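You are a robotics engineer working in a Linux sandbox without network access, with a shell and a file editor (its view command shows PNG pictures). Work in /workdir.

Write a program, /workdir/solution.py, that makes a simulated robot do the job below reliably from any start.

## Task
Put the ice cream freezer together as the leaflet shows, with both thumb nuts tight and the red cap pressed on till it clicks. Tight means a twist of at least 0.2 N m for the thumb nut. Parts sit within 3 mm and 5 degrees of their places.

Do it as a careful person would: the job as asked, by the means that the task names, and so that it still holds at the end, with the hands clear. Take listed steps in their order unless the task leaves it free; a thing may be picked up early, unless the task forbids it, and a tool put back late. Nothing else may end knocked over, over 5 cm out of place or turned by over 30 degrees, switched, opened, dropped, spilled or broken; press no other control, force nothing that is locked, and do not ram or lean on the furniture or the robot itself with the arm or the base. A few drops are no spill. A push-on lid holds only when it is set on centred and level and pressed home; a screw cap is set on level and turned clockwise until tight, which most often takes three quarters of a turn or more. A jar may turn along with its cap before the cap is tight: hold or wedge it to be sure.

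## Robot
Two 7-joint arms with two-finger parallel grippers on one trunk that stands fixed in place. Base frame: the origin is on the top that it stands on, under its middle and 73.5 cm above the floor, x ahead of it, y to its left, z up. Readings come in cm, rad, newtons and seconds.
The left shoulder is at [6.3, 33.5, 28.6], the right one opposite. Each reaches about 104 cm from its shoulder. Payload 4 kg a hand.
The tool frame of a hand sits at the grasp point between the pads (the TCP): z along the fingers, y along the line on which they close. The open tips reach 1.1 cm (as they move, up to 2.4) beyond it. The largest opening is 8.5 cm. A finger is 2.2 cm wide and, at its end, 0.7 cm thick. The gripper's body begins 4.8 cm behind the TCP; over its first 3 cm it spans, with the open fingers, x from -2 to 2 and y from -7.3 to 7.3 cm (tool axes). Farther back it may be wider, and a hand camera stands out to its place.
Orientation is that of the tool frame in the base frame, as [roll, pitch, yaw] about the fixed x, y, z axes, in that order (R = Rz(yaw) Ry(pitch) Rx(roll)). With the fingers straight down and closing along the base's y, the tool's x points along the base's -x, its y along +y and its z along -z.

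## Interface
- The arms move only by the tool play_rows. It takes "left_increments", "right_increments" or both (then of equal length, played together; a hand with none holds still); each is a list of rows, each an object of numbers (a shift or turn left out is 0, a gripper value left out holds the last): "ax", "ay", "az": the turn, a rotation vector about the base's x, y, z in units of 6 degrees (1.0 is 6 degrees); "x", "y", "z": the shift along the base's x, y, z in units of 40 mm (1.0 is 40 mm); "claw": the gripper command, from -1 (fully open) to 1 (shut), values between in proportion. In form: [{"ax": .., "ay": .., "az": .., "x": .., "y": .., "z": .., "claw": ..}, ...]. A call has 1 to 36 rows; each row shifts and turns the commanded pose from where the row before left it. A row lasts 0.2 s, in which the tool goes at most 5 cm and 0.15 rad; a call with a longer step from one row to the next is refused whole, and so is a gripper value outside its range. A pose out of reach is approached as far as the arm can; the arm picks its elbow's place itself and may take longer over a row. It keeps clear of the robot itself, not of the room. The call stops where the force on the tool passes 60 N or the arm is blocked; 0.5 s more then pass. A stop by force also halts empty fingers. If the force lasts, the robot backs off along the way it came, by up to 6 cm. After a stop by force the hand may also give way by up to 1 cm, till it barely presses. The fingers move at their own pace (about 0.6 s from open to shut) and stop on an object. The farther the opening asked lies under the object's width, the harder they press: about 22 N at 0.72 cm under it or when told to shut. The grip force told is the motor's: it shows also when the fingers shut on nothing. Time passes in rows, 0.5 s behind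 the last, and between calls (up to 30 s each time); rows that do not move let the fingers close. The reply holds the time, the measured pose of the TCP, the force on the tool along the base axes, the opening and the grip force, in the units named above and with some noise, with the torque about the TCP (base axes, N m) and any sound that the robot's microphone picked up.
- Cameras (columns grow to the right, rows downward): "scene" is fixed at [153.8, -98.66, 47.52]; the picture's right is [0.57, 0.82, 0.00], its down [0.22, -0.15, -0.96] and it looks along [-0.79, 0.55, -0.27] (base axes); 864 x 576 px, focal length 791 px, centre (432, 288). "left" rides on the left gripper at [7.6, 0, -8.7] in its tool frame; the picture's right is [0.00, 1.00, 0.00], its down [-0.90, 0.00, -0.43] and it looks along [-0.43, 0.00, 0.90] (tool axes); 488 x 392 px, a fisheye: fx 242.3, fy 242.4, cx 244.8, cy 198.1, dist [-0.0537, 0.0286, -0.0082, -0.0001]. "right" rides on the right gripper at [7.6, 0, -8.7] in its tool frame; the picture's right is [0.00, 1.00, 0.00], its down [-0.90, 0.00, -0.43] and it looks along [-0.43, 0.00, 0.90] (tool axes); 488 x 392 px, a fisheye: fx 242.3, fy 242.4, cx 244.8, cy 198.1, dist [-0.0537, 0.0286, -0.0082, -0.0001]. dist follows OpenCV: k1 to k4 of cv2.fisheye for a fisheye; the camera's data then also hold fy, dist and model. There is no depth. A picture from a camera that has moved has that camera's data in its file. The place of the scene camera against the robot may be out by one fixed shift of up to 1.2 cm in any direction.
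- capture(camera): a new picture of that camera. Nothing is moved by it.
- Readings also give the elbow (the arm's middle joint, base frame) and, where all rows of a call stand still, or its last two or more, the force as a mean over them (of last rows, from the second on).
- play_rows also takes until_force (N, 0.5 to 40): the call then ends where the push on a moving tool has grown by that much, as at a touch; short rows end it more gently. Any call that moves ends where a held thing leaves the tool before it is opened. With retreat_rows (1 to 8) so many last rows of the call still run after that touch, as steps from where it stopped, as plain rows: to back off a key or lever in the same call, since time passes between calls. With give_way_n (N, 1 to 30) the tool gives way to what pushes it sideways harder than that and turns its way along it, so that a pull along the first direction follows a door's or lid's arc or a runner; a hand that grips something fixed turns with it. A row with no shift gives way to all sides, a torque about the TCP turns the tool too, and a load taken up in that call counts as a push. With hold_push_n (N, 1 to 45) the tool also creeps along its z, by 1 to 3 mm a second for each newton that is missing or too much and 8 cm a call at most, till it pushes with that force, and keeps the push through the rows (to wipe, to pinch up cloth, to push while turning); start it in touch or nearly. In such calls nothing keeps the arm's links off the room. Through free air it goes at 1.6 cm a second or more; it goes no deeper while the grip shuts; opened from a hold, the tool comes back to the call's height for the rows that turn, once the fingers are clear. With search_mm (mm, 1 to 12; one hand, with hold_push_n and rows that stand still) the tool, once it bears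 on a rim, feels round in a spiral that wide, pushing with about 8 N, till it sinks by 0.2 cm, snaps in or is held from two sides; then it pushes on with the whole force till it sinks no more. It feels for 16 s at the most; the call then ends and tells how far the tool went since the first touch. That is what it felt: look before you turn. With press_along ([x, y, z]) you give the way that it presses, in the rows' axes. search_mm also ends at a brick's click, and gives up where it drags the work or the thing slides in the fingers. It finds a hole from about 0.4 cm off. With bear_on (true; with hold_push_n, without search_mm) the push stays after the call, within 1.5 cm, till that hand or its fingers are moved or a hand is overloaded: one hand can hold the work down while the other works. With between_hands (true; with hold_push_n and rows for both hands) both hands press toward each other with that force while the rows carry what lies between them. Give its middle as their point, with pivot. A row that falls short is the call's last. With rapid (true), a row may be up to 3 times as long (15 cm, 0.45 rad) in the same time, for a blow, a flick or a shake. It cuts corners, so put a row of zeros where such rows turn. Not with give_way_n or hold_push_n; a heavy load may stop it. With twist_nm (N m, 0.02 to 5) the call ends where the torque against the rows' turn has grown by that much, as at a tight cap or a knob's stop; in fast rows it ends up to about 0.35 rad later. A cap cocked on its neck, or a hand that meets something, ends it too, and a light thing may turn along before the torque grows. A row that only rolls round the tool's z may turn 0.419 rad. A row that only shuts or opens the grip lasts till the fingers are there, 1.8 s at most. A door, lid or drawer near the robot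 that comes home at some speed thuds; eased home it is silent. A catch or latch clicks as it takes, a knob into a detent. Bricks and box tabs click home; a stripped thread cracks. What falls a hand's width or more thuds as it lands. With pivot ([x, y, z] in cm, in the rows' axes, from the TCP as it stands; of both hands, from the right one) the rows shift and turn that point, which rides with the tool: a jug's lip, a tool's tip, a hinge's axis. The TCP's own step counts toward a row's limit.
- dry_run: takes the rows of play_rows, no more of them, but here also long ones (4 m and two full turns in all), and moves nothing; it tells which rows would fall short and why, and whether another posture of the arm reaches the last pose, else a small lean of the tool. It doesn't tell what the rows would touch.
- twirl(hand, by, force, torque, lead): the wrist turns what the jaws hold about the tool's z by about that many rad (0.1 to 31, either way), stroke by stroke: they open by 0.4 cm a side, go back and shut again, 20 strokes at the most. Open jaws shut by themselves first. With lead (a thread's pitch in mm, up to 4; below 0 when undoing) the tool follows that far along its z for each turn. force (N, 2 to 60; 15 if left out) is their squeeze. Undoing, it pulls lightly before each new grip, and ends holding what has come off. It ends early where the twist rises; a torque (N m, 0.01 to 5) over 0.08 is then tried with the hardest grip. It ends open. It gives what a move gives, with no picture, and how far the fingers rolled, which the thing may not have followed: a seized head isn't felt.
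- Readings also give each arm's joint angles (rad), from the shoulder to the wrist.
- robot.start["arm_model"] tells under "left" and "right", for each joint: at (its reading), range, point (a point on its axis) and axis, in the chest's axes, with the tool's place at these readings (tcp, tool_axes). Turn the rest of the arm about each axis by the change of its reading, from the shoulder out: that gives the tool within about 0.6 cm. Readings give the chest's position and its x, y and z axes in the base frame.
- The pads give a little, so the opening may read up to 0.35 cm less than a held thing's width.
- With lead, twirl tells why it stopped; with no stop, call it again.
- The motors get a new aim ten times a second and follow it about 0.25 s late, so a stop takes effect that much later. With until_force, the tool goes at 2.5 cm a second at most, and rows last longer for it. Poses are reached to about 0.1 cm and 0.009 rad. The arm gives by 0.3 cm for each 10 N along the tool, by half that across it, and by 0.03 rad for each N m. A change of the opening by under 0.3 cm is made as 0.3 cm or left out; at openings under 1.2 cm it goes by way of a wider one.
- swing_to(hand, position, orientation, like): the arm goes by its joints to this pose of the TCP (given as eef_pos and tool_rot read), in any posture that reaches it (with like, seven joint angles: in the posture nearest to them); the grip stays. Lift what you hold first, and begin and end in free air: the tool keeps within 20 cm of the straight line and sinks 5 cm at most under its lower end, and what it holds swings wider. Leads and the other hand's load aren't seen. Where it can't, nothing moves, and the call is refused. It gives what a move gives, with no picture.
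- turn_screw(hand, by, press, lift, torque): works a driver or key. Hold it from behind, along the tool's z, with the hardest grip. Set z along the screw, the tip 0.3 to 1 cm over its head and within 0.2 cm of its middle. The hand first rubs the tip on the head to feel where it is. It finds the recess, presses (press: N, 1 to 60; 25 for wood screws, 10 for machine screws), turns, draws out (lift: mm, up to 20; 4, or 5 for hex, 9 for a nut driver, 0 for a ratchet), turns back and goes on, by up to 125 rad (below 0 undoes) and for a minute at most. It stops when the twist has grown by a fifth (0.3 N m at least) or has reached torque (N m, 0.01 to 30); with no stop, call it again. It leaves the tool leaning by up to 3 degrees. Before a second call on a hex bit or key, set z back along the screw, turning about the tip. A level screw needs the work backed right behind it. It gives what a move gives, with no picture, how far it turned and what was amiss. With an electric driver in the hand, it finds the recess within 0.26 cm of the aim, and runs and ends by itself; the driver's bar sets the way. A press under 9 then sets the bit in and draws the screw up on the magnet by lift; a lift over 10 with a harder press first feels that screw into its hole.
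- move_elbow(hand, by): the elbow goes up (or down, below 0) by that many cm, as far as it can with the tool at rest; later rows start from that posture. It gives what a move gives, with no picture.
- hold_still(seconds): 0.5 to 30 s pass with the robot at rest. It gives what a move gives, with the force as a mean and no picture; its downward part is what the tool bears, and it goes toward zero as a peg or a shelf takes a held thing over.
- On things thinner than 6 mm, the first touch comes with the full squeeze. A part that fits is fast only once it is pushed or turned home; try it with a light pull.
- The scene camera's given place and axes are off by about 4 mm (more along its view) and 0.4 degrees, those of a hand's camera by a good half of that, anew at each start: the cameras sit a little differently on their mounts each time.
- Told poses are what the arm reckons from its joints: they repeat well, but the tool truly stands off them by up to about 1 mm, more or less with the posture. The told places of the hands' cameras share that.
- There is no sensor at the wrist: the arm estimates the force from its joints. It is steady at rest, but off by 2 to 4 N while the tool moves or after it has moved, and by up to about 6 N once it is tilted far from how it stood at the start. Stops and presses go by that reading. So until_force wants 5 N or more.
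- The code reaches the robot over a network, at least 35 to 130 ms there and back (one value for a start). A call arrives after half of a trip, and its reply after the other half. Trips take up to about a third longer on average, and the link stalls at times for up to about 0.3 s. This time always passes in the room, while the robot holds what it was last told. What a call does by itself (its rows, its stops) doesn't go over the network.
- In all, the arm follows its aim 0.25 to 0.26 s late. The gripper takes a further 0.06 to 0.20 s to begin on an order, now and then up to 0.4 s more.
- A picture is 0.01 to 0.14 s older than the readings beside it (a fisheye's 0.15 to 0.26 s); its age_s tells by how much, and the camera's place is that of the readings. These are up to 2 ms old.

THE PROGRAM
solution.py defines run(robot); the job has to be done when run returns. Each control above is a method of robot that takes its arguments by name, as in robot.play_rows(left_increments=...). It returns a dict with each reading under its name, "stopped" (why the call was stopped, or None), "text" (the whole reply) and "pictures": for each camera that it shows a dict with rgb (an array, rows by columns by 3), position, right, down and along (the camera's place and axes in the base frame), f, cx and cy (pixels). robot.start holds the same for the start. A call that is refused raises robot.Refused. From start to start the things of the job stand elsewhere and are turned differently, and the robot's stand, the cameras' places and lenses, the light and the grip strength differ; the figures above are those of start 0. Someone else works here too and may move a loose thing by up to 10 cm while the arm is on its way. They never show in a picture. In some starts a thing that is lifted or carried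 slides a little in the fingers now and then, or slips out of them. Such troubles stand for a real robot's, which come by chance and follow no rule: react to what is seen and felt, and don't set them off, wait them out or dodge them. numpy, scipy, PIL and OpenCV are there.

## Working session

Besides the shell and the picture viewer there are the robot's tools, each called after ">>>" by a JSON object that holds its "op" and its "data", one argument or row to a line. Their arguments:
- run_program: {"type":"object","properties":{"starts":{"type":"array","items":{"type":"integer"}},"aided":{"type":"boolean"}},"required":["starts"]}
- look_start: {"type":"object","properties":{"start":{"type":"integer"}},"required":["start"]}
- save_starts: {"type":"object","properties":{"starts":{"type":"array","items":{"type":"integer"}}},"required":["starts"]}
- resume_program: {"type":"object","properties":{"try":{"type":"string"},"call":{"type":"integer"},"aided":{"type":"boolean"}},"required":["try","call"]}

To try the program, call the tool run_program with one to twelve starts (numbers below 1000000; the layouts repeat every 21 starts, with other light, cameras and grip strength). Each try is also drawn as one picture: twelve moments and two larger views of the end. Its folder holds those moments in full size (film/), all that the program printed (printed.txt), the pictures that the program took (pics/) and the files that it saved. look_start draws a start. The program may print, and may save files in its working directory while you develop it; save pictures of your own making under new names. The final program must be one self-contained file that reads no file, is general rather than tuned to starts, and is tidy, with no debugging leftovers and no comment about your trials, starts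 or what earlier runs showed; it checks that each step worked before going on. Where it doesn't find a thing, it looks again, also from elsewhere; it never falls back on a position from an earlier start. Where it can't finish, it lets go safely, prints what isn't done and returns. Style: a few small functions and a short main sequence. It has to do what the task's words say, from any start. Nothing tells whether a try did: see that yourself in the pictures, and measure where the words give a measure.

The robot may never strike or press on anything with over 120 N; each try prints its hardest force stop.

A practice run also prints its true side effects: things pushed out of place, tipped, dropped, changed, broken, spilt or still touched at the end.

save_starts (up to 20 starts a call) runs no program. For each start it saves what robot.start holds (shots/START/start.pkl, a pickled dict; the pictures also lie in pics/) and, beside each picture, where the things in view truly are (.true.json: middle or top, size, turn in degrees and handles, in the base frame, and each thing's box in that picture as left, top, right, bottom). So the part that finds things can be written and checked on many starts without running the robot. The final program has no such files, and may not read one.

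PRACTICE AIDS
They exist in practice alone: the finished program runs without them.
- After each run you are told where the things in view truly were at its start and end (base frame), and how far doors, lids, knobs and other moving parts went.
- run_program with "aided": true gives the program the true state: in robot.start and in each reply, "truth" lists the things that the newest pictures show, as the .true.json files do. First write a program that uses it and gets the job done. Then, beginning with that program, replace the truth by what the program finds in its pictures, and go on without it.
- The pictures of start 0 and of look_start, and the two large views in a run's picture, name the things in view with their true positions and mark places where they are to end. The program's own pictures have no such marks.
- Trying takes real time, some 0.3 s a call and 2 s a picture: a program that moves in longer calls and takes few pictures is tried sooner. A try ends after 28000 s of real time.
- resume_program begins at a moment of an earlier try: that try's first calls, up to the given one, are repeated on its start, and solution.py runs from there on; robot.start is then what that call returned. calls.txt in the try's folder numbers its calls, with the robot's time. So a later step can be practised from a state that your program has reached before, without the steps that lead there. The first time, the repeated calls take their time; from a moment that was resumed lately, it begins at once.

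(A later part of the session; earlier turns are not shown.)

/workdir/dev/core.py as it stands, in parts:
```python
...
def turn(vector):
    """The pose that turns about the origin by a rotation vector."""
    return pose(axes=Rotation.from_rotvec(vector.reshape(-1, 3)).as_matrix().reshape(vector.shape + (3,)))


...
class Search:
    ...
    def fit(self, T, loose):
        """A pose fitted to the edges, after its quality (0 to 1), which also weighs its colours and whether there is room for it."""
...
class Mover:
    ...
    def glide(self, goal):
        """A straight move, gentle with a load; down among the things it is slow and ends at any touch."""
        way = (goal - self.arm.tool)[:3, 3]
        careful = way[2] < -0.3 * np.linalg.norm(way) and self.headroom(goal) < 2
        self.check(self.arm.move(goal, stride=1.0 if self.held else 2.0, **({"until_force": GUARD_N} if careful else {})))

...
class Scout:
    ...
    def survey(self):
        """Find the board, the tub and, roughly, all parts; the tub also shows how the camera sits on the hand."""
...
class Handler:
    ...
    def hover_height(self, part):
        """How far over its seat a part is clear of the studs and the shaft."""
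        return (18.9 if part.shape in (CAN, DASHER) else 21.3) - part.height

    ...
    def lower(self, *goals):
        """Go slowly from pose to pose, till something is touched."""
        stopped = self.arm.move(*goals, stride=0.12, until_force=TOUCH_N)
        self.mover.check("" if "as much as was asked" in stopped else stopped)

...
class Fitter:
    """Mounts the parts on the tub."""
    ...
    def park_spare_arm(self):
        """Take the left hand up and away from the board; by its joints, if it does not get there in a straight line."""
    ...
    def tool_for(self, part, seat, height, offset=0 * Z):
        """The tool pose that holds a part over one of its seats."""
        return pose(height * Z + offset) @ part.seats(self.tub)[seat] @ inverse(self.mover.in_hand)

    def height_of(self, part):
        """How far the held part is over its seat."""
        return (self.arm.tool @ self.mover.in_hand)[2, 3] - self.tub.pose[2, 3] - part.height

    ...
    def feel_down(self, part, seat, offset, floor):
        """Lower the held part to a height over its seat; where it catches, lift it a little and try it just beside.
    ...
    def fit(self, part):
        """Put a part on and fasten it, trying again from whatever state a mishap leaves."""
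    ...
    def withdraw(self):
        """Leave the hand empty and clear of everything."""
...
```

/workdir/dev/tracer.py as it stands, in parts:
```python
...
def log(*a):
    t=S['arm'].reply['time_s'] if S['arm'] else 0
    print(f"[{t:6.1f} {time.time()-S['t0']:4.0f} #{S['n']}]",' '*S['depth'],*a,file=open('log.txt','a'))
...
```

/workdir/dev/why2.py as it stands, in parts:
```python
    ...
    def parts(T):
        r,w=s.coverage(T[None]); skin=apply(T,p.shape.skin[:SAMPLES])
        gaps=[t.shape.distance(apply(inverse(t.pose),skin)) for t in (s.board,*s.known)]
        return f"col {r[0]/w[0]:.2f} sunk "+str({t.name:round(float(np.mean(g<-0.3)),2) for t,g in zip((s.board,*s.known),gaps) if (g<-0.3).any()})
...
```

```bash
cd /workdir && cat src/g_hand.py; cat tools/dev.sh; ls runs | tail -8
```

```text
# ---------------------------------------------------------------- picking up and setting down

SPARE_OPENING, STANDOFF, TOUCH_N = 1.6, 7.0, 6.0


def lean_of(tools):
    return tilt_of(tools @ DOWN)


def backed(tools, by=STANDOFF):
    return tools @ pose(-by * Z)


class Handler:
    """Picks parts up and sets them down."""

    def __init__(self, mover, scout):
        self.mover, self.scout, self.arm, self.tub = mover, scout, mover.arm, scout.tub

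    def strain(self, tools, rise):
        """How awkward it is to work at tool poses, and to leave them backward or upward."""
        return np.max([self.arm.strain(each) for each in (tools, backed(tools), pose(rise * Z) @ tools)], 0)

    def has_room(self, tool, width, obstacles, margin):
        """Whether the hand, opened for a width, can come to a pose from behind."""
        return all(obstacles.gap(self.mover.hand(width + SPARE_OPENING), backed(tool, by)) > margin for by in (0, 1, 2.5, 4.5, 7))

    def hover_height(self, part):
        """How far over its seat a part is clear of the studs and the shaft."""
        return (18.9 if part.shape in (CAN, DASHER) else 21.3) - part.height

    def seat_costs(self, part, grasps):
        """For each grasp and each of the part's seats, how awkward it is to put it there."""
        return self.strain(part.seats(self.tub) @ grasps[:, None], self.hover_height(part))

    def choose_seat(self, part, grasp, width, obstacles):
        """Which of its seats a part is best put into with a grasp, or None."""
        seats, costs = part.seats(self.tub), self.seat_costs(part, grasp[None])[0]
        tools = seats @ grasp
        costs += 0.2 * np.abs(self.arm.posture(tools) - self.arm.read("joint angles")).max(1)
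        free = (k for margin in (0.8, 0.1) for k, in cheapest(costs) if self.has_room(tools[k], width, obstacles, margin))
        return next(free, None)

    def choose_grasp(self, part, shunned):
        """The best grasp of a part, a way to it, and whether it will do for mounting, not just for a better place."""
        tools, leans = part.pose @ part.grasps, lean_of(part.grasps)
        around_it, without_it = self.mover.obstacles(), self.mover.obstacles(part)
        costs = part.costs + self.strain(tools, 4) + lean_of(tools) ** 2 + np.where(lean_of(tools) < 1.3, 0, np.inf)
        for tool in shunned:
            costs += 3 * np.exp(-np.linalg.norm((tools - tool)[:, :3], axis=(1, 2)) ** 2)
        direct = (leans < 0.27) & (part.costs < MAKESHIFT)
        mounting = np.full(len(tools), np.inf)
        mounting[direct] = self.seat_costs(part, part.grasps[direct]).min(1) + 6 * leans[direct]
        costs = costs + np.array([6 + 2 * leans + 6 * np.maximum(leans - 0.8, 0), mounting])
        for margin, (mounts, k) in product((0.2, 0.05), cheapest(costs)):
            if self.has_room(tools[k], part.widths[k], around_it, margin) and self.mover.way_up(backed(tools[k]), 3, around_it):
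                if not mounts or self.choose_seat(part, part.grasps[k], part.widths[k], without_it) is not None:
                    return k, bool(mounts)
        raise Trouble("there is no way to grip it")

    def pick(self, part, k):
        """Take a part up with one of its grasps, after a last look at it."""
        self.arm.grip(part.widths[k] + SPARE_OPENING)
        self.mover.travel(backed(part.pose @ part.grasps[k]))
        before, upright = part.centre, pose(axes=part.pose[:3, :3].T)
        seen = self.scout.track(part, [self.scout.snap()], doubt_of(0.2 * (X + Y), 0.002, upright), least=0.3)
        if not seen or np.linalg.norm(part.centre - before) > 0.6:
            raise Trouble("it is no longer where it was")
        goal = part.pose @ part.grasps[k]
        self.mover.check(self.arm.move(backed(goal, 0.8), stride=0.5, until_force=8))
        self.lower(goal)
        self.arm.grip(0)
        if not -0.45 < self.arm.opening - part.widths[k] < 0.35 or self.arm.opening < 0.15:
            raise Trouble("the fingers did not close on it as they should")
        self.mover.held, self.mover.in_hand = part, inverse(self.arm.tool) @ part.pose
        self.lift()
        self.scout.gauge_load([self.scout.snap()], aside=0.15)
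        self.draw_in()

    def lift(self):
        """Raise the held part straight up till it is free."""
        held, obstacles = self.arm.tool @ self.mover.in_hand, self.mover.obstacles()
        rise = next((rise for rise in range(3, 22) if obstacles.gap(self.mover.held.shape, pose(rise * Z) @ held) > 1.2), 3)
        self.mover.check(self.arm.shift(rise * Z, stride=0.6))

    def draw_in(self):
        """Bring the held part away from the table's edges while it is still low, in up to two straight moves."""
        mover, obstacles = self.mover, self.mover.obstacles()
        shifts = np.array(list(product(range(-21, 22, 3), range(-15, 16, 3), (0, 2, 5))))
        for _ in range(2):
            start, tools = self.arm.tool, pose(shifts) @ self.arm.tool
            gains = mover.exposure(start) - mover.exposure(tools)
            costs = 0.1 * np.linalg.norm(shifts * [1, 1, 4], axis=1) + self.arm.strain(tools) - gains
            for k, in cheapest(np.where(gains > 2, costs, np.inf)):
                if mover.gaps(tools[k], obstacles).min() > mover.clearance - 0.5 and mover.is_straight(start, tools[k], obstacles):
                    mover.follow([tools[k]])
                    break

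    def lower(self, *goals):
        """Go slowly from pose to pose, till something is touched."""
        stopped = self.arm.move(*goals, stride=0.12, until_force=TOUCH_N)
        self.mover.check("" if "as much as was asked" in stopped else stopped)

    def release(self):
        """Open the fingers and draw them back."""
        part, self.mover.held = self.mover.held, None
        if part:
            part.pose = self.arm.tool @ self.mover.in_hand
        self.arm.grip(self.arm.opening + SPARE_OPENING)
        self.arm.move(self.arm.within_reach(backed(self.arm.tool)), stride=1.0)

    def free_spots(self):
        """The spots of the board for the held part, and a cost for each: they should be near, roomy and easy to reach."""
        mover, shape = self.mover, self.mover.held.shape
        spots = apply(mover.board.pose, np.array(list(product(range(-32, 33, 3), range(-12, 13, 3), [BOARD_TOP]))))
        taken = np.concatenate([apply(thing.pose, thing.shape.cloud[::5]) for thing in self.scout.others(None)])
        room = np.array([np.linalg.norm(spots[:, None, :2] - taken[:, :2], axis=2).min(1), within_rim(mover.board, spots) + 4])
        costs = 0.5 * np.maximum(min(shape.radius, 5) + 9 - room, 0).sum(0) + 0.06 * np.linalg.norm(spots - self.arm.tool[:3, 3], axis=1)
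        costs += 2 * self.strain(pose(spots + (2 * shape.middle[2] + 2) * Z) @ DOWN, 6)
        return spots[room[0] > 4], costs[room[0] > 4]

    def resting_places(self):
        """Tool poses that put the held part on a free spot, as upright as can be, and a cost for each."""
        mover, shape, (spots, spot_costs) = self.mover, self.mover.held.shape, self.free_spots()
        upright = pose(axes=(level(self.arm.tool @ mover.in_hand) @ inverse(mover.in_hand))[:3, :3])
        tips = turn(np.outer(np.linspace(0, 1, 7), step_of(level(upright @ DOWN) @ inverse(upright @ DOWN))[3:]))
        tools = turn(around(12)[:, None, None] * Z) @ tips @ upright
        parts = tools @ mover.in_hand
        lowest = apply(parts, shape.corners)[..., 2].min(-1)
        drop = np.maximum(lowest + 0.25 - apply(tools, mover.hand().corners)[..., 2].min(-1), 0)
        offsets = -apply(parts, shape.middle[None])[..., 0, :] * (X + Y) + (drop - lowest)[..., None] * Z
        tools = pose(spots[:, None, None] + offsets) @ tools
        return tools, spot_costs[:, None, None] + self.strain(tools, 5) + lean_of(tools) ** 2 + 12 * tilt_of(parts) + 3 * drop

    def is_vacant(self, tool, obstacles):
        """Whether the held part would stand free and wholly on the board at a tool pose, with room for the hand."""
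        mover, place = self.mover, tool @ self.mover.in_hand
        return (ground_height(mover.board, apply(place, mover.held.shape.corners)).all()
                and obstacles.gap(mover.held.shape, pose(3 * Z) @ place) > 2.5
                and all(self.has_room(pose(rise * Z) @ tool, self.arm.opening, obstacles, 0.05 + rise / 2) for rise in (4, 2, 0)))

    def set_down(self):
        """Stand the held part on the board. Of about equally good places, one with a low way to it is taken."""
        (tools, costs), obstacles = self.resting_places(), self.mover.obstacles()
        vacant = list(islice((k for k in islice(cheapest(costs), 600) if self.is_vacant(tools[k], obstacles)), 120))
        for planner, extra_cost in ((self.mover.low_route, 2.5), (self.mover.route, np.inf)):
            for k in vacant:
                if costs[k] < costs[vacant[0]] + extra_cost and (legs := planner(pose(4 * Z) @ tools[k])):
                    self.mover.follow(legs)
                    self.lower(pose(-0.1 * Z) @ tools[k])
                    return self.release()
        raise Trouble("there is no place to set it down")

    def get_clear(self):
        """Whatever has happened: put down what is still held, and take the open hand out from among the things."""
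        if self.mover.held:
            self.lift()
            self.set_down()
        elif self.mover.headroom(self.arm.tool) < 2:
            self.release()
        self.arm.raise_elbow()


cd /workdir; python tools/build.py; echo "from tracer import run" | cat <(echo "import sys; sys.path.insert(0,'/workdir/dev')") - > solution.py
063_start119
063_start120
064_start114
065_start114
067_start100
067_start110
067_start114
067_start117
```

```bash
cd /workdir && cat > dev/pfault2.py <<'EOF'
"""Spoils the first placement of the can on purpose."""
import tracer,core,os
from core import *
def main(robot):
    seed=int(abs(robot.start['right_eef_pos'][1])*100)
    rng=np.random.default_rng(seed); count={}
    insert=Fitter.insert
    def spoiled(self,part,seat):
        n=count[part.name]=count.get(part.name,0)+1; way=turn(rng.uniform(0,7)*Z)[:3,0]
        if part.name=='can' and n==1:
            off=rng.choice([0.9,1.2,1.5])
            tracer.log(f'FAULT can released on the ring, {off}')
            self.mover.glide(self.tool_for(part,seat,self.handler.hover_height(part)))
            self.mover.glide(self.tool_for(part,seat,4,off*way)); self.handler.lower(self.tool_for(part,seat,-0.5,off*way))
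            tracer.log(f'height {self.height_of(part):.2f}'); return
        if part.name=='can' and n==2:
            off=rng.choice([0.35,0.5,0.7])
            tracer.log(f'FAULT can aimed beside {off}')
            self.mover.glide(self.tool_for(part,seat,self.handler.hover_height(part)))
            self.feel_down(part,seat,off*way,0); return
        insert(self,part,seat)
    Fitter.insert=spoiled
    f=Fitter(robot); f.park_spare_arm()
    f.scout.survey()
    try:
        for p in f.parts[:2]: f.fit(p)
        print('both in',count)
    except Failure as e: print('FAILED',e)
    f.withdraw()
def run(robot): tracer.run(robot,main)
EOF
python tools/build.py && printf "import sys; sys.path.insert(0,'/workdir/dev')\nfrom pfault2 import run\n" > solution.py; cat solution.py; cat tools/build.py; sed -n 1,200p runs/067_start117/log.txt | cut -c1-200 | grep -n -i -E "fault|trying|slip|left the|pick|dasher" | head -60
```

```text
1549 lines
import sys; sys.path.insert(0,'/workdir/dev')
from pfault2 import run
import glob,sys
src=''.join(open(f).read() for f in sorted(glob.glob('/workdir/src/[a-z]_*.py')))
open('/workdir/dev/core.py','w').write(src.rstrip('\n')+'\n')
if len(sys.argv)>1: open('/workdir/solution.py','w').write(src.rstrip('\n')+'\n')
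print(src.count('\n'),'lines')
6:[  83.0   86 #43]   search q 0.74 fit 0.74/29 p0-11 dasher [24.11 -9.54 10.25] tilt 0.3 yaw -106.8 | err [-0.09  0.06 -0.05] true tilt 0 yaw 73.0
16:      dasher [24.11 -9.54 10.25] tilt 0.3 yaw -106.8 | err [-0.09  0.06 -0.05] true tilt 0 yaw 73.0
29:[ 134.4  209 #56]   > pick can
33:[ 153.9  221 #67]   pick opening 0.45
39:[ 176.4  236 #77]   FAULT can released on the ring
45:[ 201.2  252 #89]  > fit dasher
46:[ 201.2  252 #89]   > locate dasher
48:[ 220.3  266 #102]    search q 0.73 fit 0.73/29 p21-23 dasher [24.16 -9.52 10.27] tilt 0.3 yaw -106.7 | err [-0.04  0.08 -0.03] true tilt 0 yaw 73.0
50:[ 220.3  266 #102]   > pick dasher
51:[ 235.3  273 #108]    track True fit 0.70/1 p24 dasher [24.14 -9.6  10.27] tilt 0.1 yaw -106.8 | err [-0.06  0.   -0.03] true tilt 0 yaw 73.0
53:[ 244.8  282 #114]    gauge_load fits [0.69 0.69 0.69 0.69] p25 in hand [ 0.06 -0.04 14.32] z [0.   0.28] dasher [24.17 -9.61 13.33] tilt 0.3 yaw -106.8 | err [-0.03 -0.01  0.03] true tilt 0 yaw 73.0
55:[ 250.1  285 #115]   pick opening 1.09
56:[ 250.1  285 #115]   > sight dasher
58:[ 252.8  287 #116]    !  sight it slipped out of the fingers
60:[ 252.8  287 #116]   > locate dasher
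61:[ 252.8  287 #117]       ~ play_rows [] stopped in row 1 (right hand): the held thing left the tool; the commanded pose is now the measured one
62:[ 253.3  287 #117]    !  locate it slipped out of the fingers
64:[ 253.3  287 #117]   > locate dasher
66:[ 267.8  300 #128]    search q 0.72 fit 0.72/29 p26-28 dasher [ 27.16 -18.61  10.22] tilt 0.3 yaw 73.5 | err [-0.14 -0.01 -0.08] true tilt 0 yaw 73.0
68:[ 267.8  300 #128]   > pick dasher
69:[ 278.6  305 #132]    track True fit 0.68/1 p29 dasher [ 27.17 -18.6   10.22] tilt 0.1 yaw 73.5 | err [-0.13  0.   -0.08] true tilt 0 yaw 73.0
71:[ 288.2  311 #138]    gauge_load fits [0.69 0.7  0.71 0.7 ] p30 in hand [ 0.25  0.03 14.39] z [-0.42 -0.06] dasher [ 27.18 -18.73  13.19] tilt 0.5 yaw 73.6 | err [-0.12 -0.03 -0.11] true tilt 0 yaw 74
72:[ 288.2  311 #138]   pick opening 1.09
73:[ 288.2  311 #138]   > sight dasher
75:[ 307.8  334 #147]    gauge_load fits [0.64 0.64 0.65 0.65] p32 in hand [ 0.3   0.01 14.39] z [-0.64  0.01] dasher [ 45.06 -11.24  29.22] tilt 0.2 yaw 91.8 | err [-0.04 -0.04 -0.08] true tilt 1 yaw 92
78:[ 307.8  335 #147]   FAULT dasher dropped in, turned
81:[ 341.9  354 #155]   > locate dasher
82:[ 354.2  378 #164]    search q 0.62 fit 0.62/185 p33-35 dasher [ 47.57 -14.43  12.08] tilt 0.0 yaw 70.5 | err [-0.03 -0.13 -0.02] true tilt 0 yaw 70.0
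84:[ 354.2  378 #164]   > pick dasher
85:[ 379.6  387 #170]    track True fit 0.50/21 p36 dasher [ 47.54 -14.41  12.08] tilt 0.1 yaw 70.4 | err [-0.06 -0.11 -0.02] true tilt 0 yaw 70.0
87:[ 393.3  396 #176]    gauge_load fits [0.66 0.67 0.67 0.67] p37 in hand [ 0.23 -0.02 14.36] z [0.06 0.22] dasher [ 47.59 -14.49  26.03] tilt 0.3 yaw 70.4 | err [-0.11 -0.09  0.03] true tilt 0 yaw 70.0
89:[ 398.7  399 #177]   pick opening 1.09
90:[ 398.7  399 #177]   > sight dasher
92:[ 407.7  410 #184]    gauge_load fits [0.64 0.64 0.65 0.65] p39 in hand [ 0.25 -0.01 14.36] z [-0.05  0.13] dasher [ 45.38 -11.16  29.19] tilt 0.4 yaw 91.9 | err [-0.12 -0.06 -0.01] true tilt 0 yaw 92
95:[ 407.7  410 #184]   > insert dasher
98:[ 459.5  433 #202]   track True fit 0.57/5 p41 dasher [ 47.38 -14.49  11.98] tilt 0.0 yaw 92.1 | err [-0.02 -0.09 -0.12] true tilt 0 yaw 92.0
```

>>> {"op": "run_program", "data": {
  "starts": [117,103,98,112],
  "aided": true
}}

```text
start 117: the program ran to its end; ended at 326 s after 144 calls; force stops 0; side effects: none; picture: runs/068_start117/film.png
truly, at the start (base frame, cm): pine freezer tub middle [47.6, -14.4, 10.0], turned 92.0 degrees; cream can middle [29.7, -20.4, 7.3], turned 1.0 degrees; dasher middle [24.2, -9.6, 10.3], turned 73.0 degrees; can lid middle [11.2, -20.2, 2.1], turned 91.0 degrees; top bridge middle [69.7, -19.4, 2.3], turned -156.0 degrees; freezer crank middle [74.6, -31.5, 4.1], turned 89.0 degrees; thumb nut middle [51.4, -35.8, 2.0], turned 148.0 degrees; thumb nut middle [42.8, -34.5, 2.0], turned -114.0 degrees; crank cap middle [36.1, -31.3, 2.1], turned -93.0 degrees; leaflet middle [68.8, 13.7, 13.3], turned -13.0 degrees; blue pastry board middle [48.7, -20.5, 0.6], turned 1.0 degrees
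truly, at the end (base frame, cm): pine freezer tub middle [47.6, -14.4, 10.0], turned 92.0 degrees; cream can middle [47.5, -14.3, 8.7], turned -47.0 degrees; dasher middle [47.4, -14.4, 12.1], turned 91.0 degrees; can lid middle [11.2, -20.2, 2.1], turned 91.0 degrees; top bridge middle [69.7, -19.4, 2.3], turned -156.0 degrees; freezer crank middle [74.6, -31.5, 4.1], turned 89.0 degrees; thumb nut middle [51.4, -35.8, 2.0], turned 148.0 degrees; thumb nut middle [42.8, -34.5, 2.0], turned -114.0 degrees; crank cap middle [36.1, -31.3, 2.1], turned -93.0 degrees; mill crank middle [38.0, 45.9, 39.7], turned to 0.0 degrees (shut 0.0, open 360.0); blue pastry board middle [48.7, -20.5, 0.6], turned 1.0 degrees; hand coffee mill middle [38.0, 52.0, 26.5], turned -90.0 degrees; grounds drawer middle [35.7, 52.0, 19.8], slid to -0.0 (shut 0.0, open 8.0); mortar middle [66.0, 49.0, 20.3], turned 90.0 degrees
truly, parts that move: mill crank turns from 0 (shut) to 360 (open) degrees: 0 at the start, 0 to 0 on the way, 0 at the end; grounds drawer slides from 0 (shut) to 80 (open) mm: -0 at the start, -0 to -0 on the way, -0 at the end
both in {'can': 1, 'dasher': 1}

start 103: the program ran to its end; ended at 394 s after 173 calls; force stops 0; side effects: none; picture: runs/068_start103/film.png
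truly, at the start (base frame, cm): pine freezer tub middle [45.1, -15.8, 10.0], turned -93.0 degrees; cream can middle [30.4, -19.9, 7.3], turned -1.0 degrees; dasher middle [-1.8, -17.1, 2.0], turned -115.0 degrees; can lid middle [20.5, -32.9, 2.4], turned 42.0 degrees; top bridge middle [78.9, -22.8, 2.3], turned 156.0 degrees; freezer crank middle [90.4, -33.8, 2.9], turned -66.0 degrees; thumb nut middle [55.8, -35.9, 2.0], turned 158.0 degrees; thumb nut middle [66.7, -36.2, 2.0], turned -25.0 degrees; crank cap middle [33.7, -10.6, 2.1], turned 129.0 degrees; blue pastry board middle [49.4, -20.9, 0.6], turned -1.0 degrees; leaflet middle [80.6, 10.7, 13.3], turned -4.0 degrees; caddy knob middle [59.0, -22.5, -10.3], turned 0.0 degrees; green cutting board middle [51.0, -11.5, -14.5], turned 0.0 degrees; salt shaker middle [71.0, -21.5, -9.1], turned 0.0 degrees
truly, at the end (base frame, cm): pine freezer tub middle [45.1, -15.8, 10.0], turned -93.0 degrees; cream can middle [45.1, -15.9, 8.7], turned -31.0 degrees; dasher middle [44.9, -16.0, 12.1], turned -93.0 degrees; can lid middle [20.5, -32.9, 2.4], turned 42.0 degrees; top bridge middle [78.9, -22.8, 2.3], turned 156.0 degrees; freezer crank middle [90.4, -33.8, 2.9], turned -66.0 degrees; thumb nut middle [55.8, -35.9, 2.0], turned 158.0 degrees; thumb nut middle [66.7, -36.2, 2.0], turned -25.0 degrees; crank cap middle [33.7, -10.6, 2.1], turned 129.0 degrees; mill crank middle [43.0, 45.9, 39.7], turned to 0.0 degrees (shut 0.0, open 360.0); blue pastry board middle [49.4, -20.9, 0.6], turned -1.0 degrees; hand coffee mill middle [43.0, 52.0, 26.5], turned -90.0 degrees; grounds drawer middle [40.8, 52.0, 19.8], slid to -0.0 (shut 0.0, open 8.0)
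truly, parts that move: mill crank turns from 0 (shut) to 360 (open) degrees: 0 at the start, 0 to 0 on the way, 0 at the end; grounds drawer slides from 0 (shut) to 80 (open) mm: -0 at the start, -0 to -0 on the way, -0 at the end
both in {'can': 1, 'dasher': 1}

start 98: the program ran to its end; ended at 327 s after 141 calls; force stops 0; side effects: none; picture: runs/068_start98/film.png
truly, at the start (base frame, cm): pine freezer tub middle [56.8, -14.7, 10.0], turned 0.0 degrees; cream can middle [38.9, -19.1, 7.3], turned -94.0 degrees; dasher middle [39.4, -34.4, 10.3], turned -115.0 degrees; can lid middle [26.1, -14.8, 2.4], turned -4.0 degrees; top bridge middle [83.7, -15.7, 2.3], turned 48.0 degrees; freezer crank middle [76.8, -32.8, 4.1], turned 91.0 degrees; thumb nut middle [69.8, -33.7, 2.0], turned -117.0 degrees; thumb nut middle [61.8, -36.4, 1.1], turned 12.0 degrees; crank cap middle [45.3, -26.9, 2.1], turned -96.0 degrees; blue pastry board middle [56.8, -18.7, 0.6], turned 0.0 degrees; leaflet middle [74.2, 13.8, 13.3], turned 4.0 degrees
truly, at the end (base frame, cm): pine freezer tub middle [56.8, -14.7, 10.0], turned 0.0 degrees; cream can middle [56.9, -14.7, 8.7], turned -124.0 degrees; dasher middle [57.0, -14.6, 12.1], turned -1.0 degrees; can lid middle [26.1, -14.8, 2.4], turned -4.0 degrees; top bridge middle [83.7, -15.7, 2.3], turned 48.0 degrees; freezer crank middle [76.8, -32.8, 4.1], turned 91.0 degrees; thumb nut middle [69.8, -33.7, 2.0], turned -117.0 degrees; thumb nut middle [61.7, -36.4, 1.1], turned 12.0 degrees; crank cap middle [45.3, -26.9, 2.1], turned -96.0 degrees; mill crank middle [43.0, 45.9, 39.7], turned to 0.0 degrees (shut 0.0, open 360.0); blue pastry board middle [56.8, -18.7, 0.6], turned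 0.0 degrees; hand coffee mill middle [43.0, 52.0, 26.5], turned -90.0 degrees; grounds drawer middle [40.7, 52.0, 19.8], slid to -0.0 (shut 0.0, open 8.0)
truly, parts that move: mill crank turns from 0 (shut) to 360 (open) degrees: 0 at the start, 0 to 0 on the way, 0 at the end; grounds drawer slides from 0 (shut) to 80 (open) mm: -0 at the start, -0 to -0 on the way, -0 at the end
both in {'can': 1, 'dasher': 1}

start 112: the program ran to its end; ended at 691 s after 289 calls; force stops 0; side effects: none; picture: runs/068_start112/film.png
truly, at the start (base frame, cm): pine freezer tub middle [49.9, -19.5, 10.0], turned -88.0 degrees; cream can middle [32.5, -20.7, 7.3], turned -3.0 degrees; dasher middle [18.3, -14.9, 10.3], turned -79.0 degrees; can lid middle [24.3, -34.5, 2.4], turned -22.0 degrees; top bridge middle [83.6, -24.2, 2.3], turned -27.0 degrees; freezer crank middle [81.2, -36.1, 4.1], turned 65.0 degrees; thumb nut middle [72.1, -14.5, 2.0], turned 10.0 degrees; thumb nut middle [45.8, -36.0, 2.0], turned 50.0 degrees; crank cap middle [32.9, -29.3, 2.1], turned -7.0 degrees; blue pastry board middle [49.1, -21.0, 0.6], turned -2.0 degrees; leaflet middle [73.6, 14.3, 13.3], turned 10.0 degrees; mill crank middle [43.0, 45.9, 39.7], turned to 0.0 degrees (shut 0.0, open 360.0)
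truly, at the end (base frame, cm): pine freezer tub middle [49.9, -19.5, 10.0], turned -88.0 degrees; cream can middle [49.7, -19.6, 9.4], turned -38.0 degrees; dasher middle [18.3, -14.9, 10.3], turned -79.0 degrees; can lid middle [24.3, -34.5, 2.4], turned -22.0 degrees; top bridge middle [83.6, -24.2, 2.3], turned -27.0 degrees; freezer crank middle [81.2, -36.1, 4.1], turned 65.0 degrees; thumb nut middle [72.1, -14.5, 2.0], turned 10.0 degrees; thumb nut middle [45.8, -36.0, 2.0], turned 50.0 degrees; crank cap middle [32.9, -29.3, 2.1], turned -7.0 degrees; mill crank middle [43.0, 45.9, 39.7], turned to 0.0 degrees (shut 0.0, open 360.0); blue pastry board middle [49.1, -21.0, 0.6], turned -2.0 degrees; hand coffee mill middle [43.0, 52.0, 26.5], turned -90.0 degrees; grounds drawer middle [40.7, 52.0, 19.8], slid to -0.0 (shut 0.0, open 8.0)
truly, parts that move: mill crank turns from 0 (shut) to 360 (open) degrees: 0 at the start, 0 to 0 on the way, 0 at the end; grounds drawer slides from 0 (shut) to 80 (open) mm: -0 at the start, -0 to -0 on the way, -0 at the end
FAILED the can was not found
```

```bash
cd /workdir; for s in 117 103 98; do grep -A8 FAULT runs/068_start$s/log.txt | cut -c1-220; echo; done; echo ----; cut -c1-220 runs/068_start112/log.txt | sed -n 25,200p
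```

```text
[ 173.2  234 #75]   FAULT can released on the ring, 0.9
[ 187.7  243 #78]   lower short [-0.02 -0.04  1.73] F [-0.1 -0.4  1.1] part at [ 46.67 -14.78   3.84]
[ 187.7  243 #78]   height 1.24
[ 196.7  248 #85]   raise_elbow LEFT -0.33 -> [ 0.31  0.01 -0.33  1.99  0.38  1.03  0.76]
[ 197.8  249 #87]   track True fit 0.75/1 p20 tub [ 47.54 -14.35   9.96] tilt 0.1 yaw -88.3 | err [-0.06  0.05 -0.04] true tilt 0 yaw 92.0
[ 197.8  250 #87]   track True fit 0.51/21 p20 can [ 46.95 -14.38   8.64] tilt 1.5 yaw -152.2 | err [-0.55 -0.08 -0.06] true tilt 0 yaw -47.0
[ 208.2  255 #93]   track True fit 0.80/1 p22 tub [ 47.55 -14.38   9.96] tilt 0.1 yaw -88.5 | err [-0.05  0.02 -0.04] true tilt 0 yaw 92.0
[ 208.2  256 #93]   track True fit 0.69/5 p22 can [ 47.27 -14.57   8.5 ] tilt 2.3 yaw -151.5 | err [-0.23 -0.27 -0.2 ] true tilt 0 yaw -47.0
[ 208.2  256 #93]   check_seated True off seat [-0.39 -0.39 -0.21] off tub [-0.39 -0.42]

[ 158.9  225 #72]   FAULT can released on the ring, 1.2
[ 173.1  234 #75]   lower short [0.06 0.08 1.73] F [ 0.2 -0.9  1.9] part at [ 43.9  -15.77   3.84]
[ 173.1  234 #75]   height 1.25
[ 182.5  240 #83]   track True fit 0.74/1 p20 tub [ 45.08 -15.94   9.96] tilt 0.0 yaw -92.8 | err [-0.02 -0.14 -0.04] true tilt 0 yaw -93.0
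[ 182.5  241 #83]   track True fit 0.54/21 p20 can [ 44.77 -15.78   8.54] tilt 2.2 yaw -104.2 | err [-0.33  0.12 -0.16] true tilt 0 yaw -31.0
[ 182.5  241 #83]   check_seated True off seat [-0.49  0.31 -0.18] off tub [-0.49  0.31]
[ 182.5  241 #83]  > fit dasher
[ 182.5  241 #83]   > locate dasher
[ 217.7  261 #99]    search q 0.61 fit 0.64/29 p21-23 dasher [ -1.68 -17.13   2.06] tilt 100.8 yaw -114.8 | err [ 0.12 -0.03  0.06] true tilt 101 yaw -115.0

[ 181.9  239 #76]   FAULT can released on the ring, 0.9
[ 196.2  250 #79]   lower short [0.1  0.04 1.66] F [ 0.5 -0.1  0. ] part at [ 57.67 -14.9    3.77]
[ 196.2  250 #79]   height 1.17
[ 205.6  257 #87]   track True fit 0.83/1 p20 tub [ 56.85 -14.48   9.96] tilt 0.1 yaw -0.1 | err [ 0.05  0.22 -0.04] true tilt 0 yaw 0.0
[ 205.6  258 #87]   track True fit 0.49/21 p20 can [ 57.13 -14.86   8.66] tilt 0.3 yaw -119.5 | err [ 0.23 -0.16 -0.04] true tilt 0 yaw -124.0
[ 205.6  258 #87]   check_seated True off seat [ 0.3  -0.41 -0.06] off tub [ 0.27 -0.4 ]
[ 205.6  258 #87]  > fit dasher
[ 205.6  258 #87]   > locate dasher
[ 210.4  259 #89]    raise_elbow LEFT 0.37 -> [-0.22  0.33  0.37  1.76 -0.42  1.3  -0.03]

----
[ 117.8  205 #43]    raise_elbow LEFT -0.30 -> [ 0.18  0.06 -0.3   2.15  0.02  0.94  2.64]
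[ 126.8  209 #47]    raise_elbow LEFT 0.36 -> [-0.53  0.39  0.36  2.29 -0.61  1.15  2.13]
[ 130.7  211 #51]    raise_elbow LEFT 0.36 -> [-0.48  0.13  0.36  2.13 -0.49  1.46  1.84]
[ 144.6  219 #57]    search q 0.57 fit 0.57/29 p12-14 can [ 32.54 -20.57   7.3 ] tilt 0.2 yaw -129.4 | err [ 0.04  0.13 -0.  ] true tilt 0 yaw -3.0
[ 144.6  219 #57]   choose_grasp (np.int64(432), True) cost 0.0 lean 0 tool tilt 0 q [0.4 0.3 0.  2.1 0.  0.7 1. ]
[ 144.6  219 #57]   > pick can
[ 151.4  223 #61]    track True fit 0.45/21 p15 can [ 32.55 -20.54   7.29] tilt 0.1 yaw -129.4 | err [ 0.05  0.16 -0.01] true tilt 0 yaw -3.0
[ 157.1  225 #63]    lower short [-0.02 -0.01 -0.05] F [ 0.4  0.4 -1.4]
[ 161.0  229 #67]    gauge_load fits [0.4  0.42 0.45 0.45] p16 in hand [-0.12 -4.06 12.  ] z [ 0.09 -0.01] can [ 32.61 -20.59  10.33] tilt 0.2 yaw -128.2 | err [0.01 0.11 0.03] true tilt 0 yaw -3.0
[ 161.0  229 #67]   pick opening 0.39
[ 161.0  229 #67]   > sight can
[ 172.7  237 #70]    follow [[37.0, -21.0, 35.0], [53.0, -22.0, 35.0], [53.0, -22.0, 32.0]]
[ 180.3  246 #76]    gauge_load fits [0.61 0.62 0.65 0.64] p18 in hand [-0.1  -3.99 12.02] z [-0.   -0.21] can [ 45.06 -14.7   26.14] tilt 0.2 yaw -162.5 | err [0.06 0.1  0.04] true tilt 0 yaw -37.0
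[ 180.3  246 #76]    track True fit 0.64/1 p18 tub [ 49.86 -19.33   9.96] tilt 0.1 yaw -87.3 | err [-0.04  0.17 -0.04] true tilt 0 yaw -88.0
[ 180.3  246 #76]    track True fit 0.65/1 p18 tub [ 49.86 -19.33   9.96] tilt 0.1 yaw -87.3 | err [-0.04  0.17 -0.04] true tilt 0 yaw -88.0
[ 180.3  246 #76]   FAULT can released on the ring, 1.5
[ 197.2  255 #79]   lower short [-0.    0.07  1.79] F [ 0.1 -1.3 -0.8] part at [ 51.13 -18.48   3.89]
[ 197.2  255 #79]   height 1.29
[ 207.3  262 #88]   track True fit 0.70/1 p20 tub [ 49.89 -19.35   9.96] tilt 0.1 yaw -87.2 | err [-0.01  0.15 -0.04] true tilt 0 yaw -88.0
[ 207.3  263 #88]   track False fit 0.11/21 p20 can [ 51.15 -18.5    8.72] tilt 0.0 yaw -161.9 | err [ 1.45  1.1  -0.68] true tilt 12 yaw -38.0
[ 217.6  268 #94]   track True fit 0.71/1 p22 tub [ 49.89 -19.36   9.96] tilt 0.1 yaw -87.3 | err [-0.01  0.14 -0.04] true tilt 0 yaw -88.0
[ 217.6  269 #94]   track False fit 0.10/21 p22 can [ 51.15 -18.51   8.72] tilt 0.0 yaw -162.1 | err [ 1.45  1.09 -0.68] true tilt 12 yaw -38.0
[ 217.6  269 #94]   check_seated False off seat [ 1.25  0.85 -0.  ] off tub [1.27 0.85]
[ 217.6  269 #94]   > locate can
[ 246.5  295 #109]    search q 0.21 fit 0.29/178 p23-25 can [ 63.52 -23.77   8.55] tilt 47.1 yaw -170.9 | err [13.82 -4.17 -0.85] true tilt 12 yaw -38.0
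[ 278.2  320 #122]    search q 0.09 fit 0.19/178 p26-28 can [ 72.53 -34.86   8.29] tilt 130.9 yaw 88.9 | err [ 22.83 -15.26  -1.11] true tilt 12 yaw -38.0
[ 332.3  346 #145]    raise_elbow LEFT 0.42 -> [ 1.37 -0.05  0.42  2.11 -0.12  1.41 -0.13]
[ 333.4  363 #147]    search q 0.20 fit 0.29/118 p29-36 can [ 50.27 -17.86  20.82] tilt 47.2 yaw -145.7 | err [ 0.57  1.74 11.42] true tilt 12 yaw -38.0
[ 352.2  370 #149]    raise_elbow LEFT 0.38 -> [ 1.36 -0.12  0.38  1.92 -0.11  1.65 -0.2 ]
[ 365.8  389 #158]    search q 0.26 fit 0.27/178 p37-39 can [ 50.89 -17.64  17.29] tilt 139.4 yaw -166.7 | err [1.19 1.96 7.89] true tilt 12 yaw -38.0
[ 396.9  412 #169]    search q 0.58 fit 0.58/128 p40-42 can [ 49.71 -19.47   9.56] tilt 12.2 yaw -156.1 | err [0.01 0.13 0.16] true tilt 12 yaw -38.0
[ 428.4  438 #182]    search q 0.18 fit 0.31/178 p43-45 can [ 38.35 -25.41   9.38] tilt 52.8 yaw -167.4 | err [-11.35  -5.81  -0.02] true tilt 12 yaw -38.0
[ 449.4  445 #187]    raise_elbow LEFT 0.32 -> [-0.25  0.56  0.32  1.25 -0.5   1.21 -0.12]
[ 470.6  455 #200]    raise_elbow LEFT -0.41 -> [ 0.31 -0.1  -0.41  2.09 -0.05  1.14 -0.7 ]
[ 485.2  480 #208]    search q 0.06 fit 0.22/118 p46-53 can [ 36.18 -35.6    6.5 ] tilt 105.1 yaw -85.4 | err [-13.52 -16.    -2.9 ] true tilt 12 yaw -38.0
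[ 516.7  490 #210]    raise_elbow LEFT -0.31 -> [-0.43  0.42 -0.31  1.72 -0.01  1.35 -0.66]
[ 521.9  492 #213]    glide DRIFT [-0.1   0.36 -0.67  2.01  0.58  1.12 -0.1 ] model [0.42 0.28 0.   2.03 0.38 1.01 0.13]
[ 523.2  493 #214]    raise_elbow LEFT -0.67 -> [ 0.09  0.32 -0.41  2.02  0.5   1.06 -0.01]
[ 527.5  495 #218]    raise_elbow LEFT -0.52 -> [-0.1   0.02 -0.52  2.29  0.39  1.02  0.9 ]
[ 528.5  505 #220]    search q 0.44 fit 0.47/178 p54-56 can [ 50.28 -16.86  11.49] tilt 111.9 yaw 148.0 | err [0.58 2.74 2.09] true tilt 12 yaw -38.0
[ 555.0  528 #232]    search q 0.13 fit 0.23/178 p57-59 can [48.45 -9.38  8.58] tilt 150.7 yaw -17.1 | err [-1.25 10.22 -0.82] true tilt 12 yaw -38.0
[ 596.5  544 #249]    raise_elbow LEFT 0.35 -> [ 0.46  0.02  0.35  1.98 -0.01  1.14  0.69]
[ 607.6  567 #257]    search q 0.44 fit 0.50/118 p60-67 can [ 45.72 -19.84  20.25] tilt 178.3 yaw -48.8 | err [-3.98 -0.24 10.85] true tilt 12 yaw -38.0
[ 628.3  572 #258]    glide DRIFT [ 0.78  0.34  0.64  1.4  -0.2   1.47  0.64] model [0.35 0.31 0.   1.38 0.   1.45 0.44]
[ 634.4  575 #263]    raise_elbow LEFT 0.33 -> [ 0.44  0.02  0.33  1.72 -0.01  1.4  -0.11]
[ 640.6  591 #268]    search q 0.26 fit 0.34/178 p68-70 can [ 50.01 -19.2   19.5 ] tilt 149.2 yaw -59.2 | err [ 0.31  0.4  10.1 ] true tilt 12 yaw -38.0
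[ 664.4  599 #276]    raise_elbow LEFT 0.32 -> [0.73 0.61 0.32 0.93 0.13 1.79 0.34]
[ 667.4  600 #278]    raise_elbow LEFT 0.30 -> [0.74 0.6  0.3  1.06 0.14 1.66 0.32]
[ 670.7  602 #282]    raise_elbow LEFT 0.30 -> [0.73 0.6  0.3  0.94 0.15 1.78 0.35]
[ 675.6  604 #284]    raise_elbow LEFT 0.59 -> [ 0.5   0.02  0.59  1.72 -0.36  1.45 -0.64]
[ 677.6  604 #286]    raise_elbow LEFT 0.60 -> [ 0.48  0.04  0.6   1.83 -0.38  1.33 -0.56]
[ 678.7  617 #288]    search q 0.16 fit 0.26/178 p71-73 can [ 62.86 -31.02   7.11] tilt 69.3 yaw 168.7 | err [ 13.16 -11.42  -2.29] true tilt 12 yaw -38.0
[ 678.7  617 #288]  > get_clear
[ 691.3  620 #289]   raise_elbow LEFT 0.60 -> [ 0.48  0.04  0.6   1.83 -0.38  1.33 -0.56]
[ 691.3  620 #289]  end
```

```bash
cd /workdir && cat src/f_scout.py
```

```text
# ---------------------------------------------------------------- looking about

OVERVIEW_LINES = (-22, -30, -14)


class Scout:
    """Takes pictures with the hand's camera and keeps the poses of all things up to date."""

    def __init__(self, mover, tub):
        self.mover, self.arm, self.board, self.tub, self.mount = mover, mover.arm, mover.board, tub, pose()
        self.camera_to_tool = inverse(camera_pose(self.arm.robot.start["pictures"][self.arm.side])) @ self.arm.tool
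        self.eyes = []

    def snap(self):
        self.mover.check(self.arm.call("hold_still", seconds=0.5))
        picture = self.arm.robot.capture(camera=self.arm.side)["pictures"][self.arm.side]
        tool, held = camera_pose(picture) @ self.camera_to_tool, self.mover.held
        riders = [Thing("hand", gripper_body(round(4 * self.arm.opening) / 4), tool)]
        return View(picture, riders + ([Thing(held.name, held.shape, tool @ self.mover.in_hand)] if held else []), self.mount)

    def views_of(self, point, distance, spins, subject=None):
        """One view of a point for each angle of the wrist (None for any), each from another side."""
        views = []
        for spin in spins:
            self.mover.face(np.array(point, float), distance, self.eyes[-len(spins):], subject, spin)
            views.append(self.snap())
            self.eyes.append(views[-1].eye)
        return views

    def close_ups(self, thing):
        return self.views_of(thing.centre, 17 + thing.shape.radius, [None] * 3, thing)

    def overview(self, y):
        return [view for x in (85, 58, 31, 4) for view in self.views_of((x, y, 0), 38, [None] * 2)]

    def others(self, thing):
        return self.mover.standing(thing) + self.mover.fixed

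    def search(self, thing, views, near=None, decoys=(), patience=5):
        """Look for a thing in some views, near a point or all over the table; returns the quality and the pose."""
        low, high = TABLE if near is None else np.clip([near - 13, near + 13], *TABLE)
        top, known, loose = min(2 + 1.1 * thing.shape.radius, 14) * Z, [*self.others(thing), *decoys], thing is not self.tub
        found = Search(thing.shape, low, high + top, views, known, self.board).best(loose, patience)
        if loose and found[0] < FAIR_FIT:
            on_tub = Search(thing.shape, self.tub.centre - (11, 11, 8), self.tub.centre + 11, views, known, self.board)
            found = max(found, on_tub.best(loose, patience), key=lambda fit: fit[0] - 0.1 * (fit is not found))
        if loose and found[0] < FAIR_FIT and thing.sunk:  # down in the can its colours hardly show, so the edges must tell
            in_can, fit = refit(thing.showing, thing.seats(self.tub)[0], views, known, doubt_of(0.15 * (X + Y), 0.5 * Z), tries=40)
            found = (fit, in_can) if fit > FAIR_FIT else found
        return found

    def survey(self):
        """Find the board, the tub and, roughly, all parts; the tub also shows how the camera sits on the hand."""
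        for y in OVERVIEW_LINES:
            self.tub.pose, views = None, self.overview(y)
            self.board.pose, _ = find_board(views, self.others(None))
            _, self.tub.pose = self.search(self.tub, views)
            views += self.views_of(self.tub.centre, 30, (-2.3, -0.8, 0.8, 2.3))
            self.tub.pose, fit = refine(TUB, self.tub.pose, views, self.others(self.tub), doubt_of(X + Y, 0.1 * Z),
                                        (10, 8, 6, 4, 3, 2, 2, 1.5, 1.5), calibrate=True)
            if fit > GOOD_FIT:
                self.board.pose, _ = find_board(views, self.others(None))
                for part in sorted(self.mover.things[1:], key=lambda part: -part.shape.area):
                    _, part.pose = self.search(part, views)
                return
            self.mount[:] = pose()
        raise Failure("the tub was not found")

    def examine(self, thing):
        """Measure a thing from close by, starting where it is thought to be; returns whether it was found."""
        for _ in range(3):
            aim = thing.centre
            quality, found = self.search(thing, self.close_ups(thing), aim, patience=60)
            if quality < FAIR_FIT / 2:
                break
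            if tilt_of(found) * thing.shape.radius < 0.15:
                found = level(found @ pose(thing.shape.middle)) @ pose(-thing.shape.middle)
            self.update(thing, found)
            if quality > FAIR_FIT and np.linalg.norm(thing.centre - aim) < 3:
                return True
        return False

    def locate(self, thing):
        """Measure a thing. Where it is not found, look over the whole table again."""
        decoys = []
        while not self.examine(thing):
            if len(decoys) == len(OVERVIEW_LINES):
                raise Failure(f"the {thing.name} was not found")
            self.update(thing, self.search(thing, self.overview(OVERVIEW_LINES[len(decoys)]), decoys=decoys, patience=30)[1])
            decoys.append(copy(thing))

    def update(self, thing, found):
        """Note a thing's new pose; all that is mounted goes with the tub."""
        if thing is self.tub:
            found = found @ turn(np.pi * (found[:3, 0] @ thing.pose[:3, 0] < 0) * Z)
            for part in self.mover.standing(thing):
                if part.mounted:
                    part.pose = found @ inverse(thing.pose) @ part.pose
        thing.pose = found

    def track(self, thing, views, doubt, shape=None, least=FAIR_FIT):
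        """Measure a thing that is about where it was, by its whole shape or a piece; returns whether it is there."""
        found, fit = refit(shape or thing.shape, thing.pose, views, self.others(thing), doubt)
        if fit > least:
            self.update(thing, found)
        return fit > least

    def sees_tub(self, views, doubt):
        """Like track, for the tub. Once the bridge is on, it is measured along, as it shows best how the tub is turned."""
        others = [thing for thing in self.others(self.tub) if not (thing.shape is BRIDGE and thing.done)]
        if others == self.others(self.tub):
            return self.track(self.tub, views, doubt)
        found, fit = refit(BRIDGED_TUB, self.tub.pose, views, others, doubt, enough=0.7)
        if fit > FAIR_FIT:
            self.update(self.tub, found)
        return fit > FAIR_FIT

    def track_tub(self, views):
        if not self.sees_tub(views, doubt_of(0.3 * (X + Y), 0.03 * Z)):
            self.locate(self.tub)
            raise Trouble("the tub was not where it had been")

    def gauge_load(self, views, aside=0.03):
        """Measure how the held part lies in the fingers. It is taken to have swung or slid only if that fits clearly better."""
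        mover, own = self.mover, [view.from_hand() for view in views]
        pads = inverse(mover.in_hand) @ pose((tip_reach(self.arm.opening) - 0.7) * Z)
        depth = -apply(inverse(pads), mover.held.shape.corners)[:, 2].min()
        found, fit, least = mover.in_hand, 0, -1
        for shift, spin, tries, handicap in (((aside, 0.05, 0), (0.003, 0.002, 0.04), 6, 0),  # firm
                                             ((aside, 0.05, 0), (0.005, 0.08, 0.02), 12, 0.04),  # swung
                                             ((0.1, 0.05, 0.45), (0.01, 0.06, 0.02), 30, 0.09),  # slid a little
                                             ((0.1, 0.05, depth / 3), (0.01, 0.02, 0.02), 30, 0.16)):  # slid far
            other, share = refit(mover.held.shape, mover.in_hand, own, [], doubt_of(shift, spin, pads), tries, enough=0.7)
            if share - handicap > least:
                found, fit, least = other, share, share - handicap
        if fit > FAIR_FIT / 2:
            mover.in_hand = found
        for view in views:
            view.riders[1:] = [Thing(mover.held.name, mover.held.shape, view.riders[0].pose @ mover.in_hand)]
```

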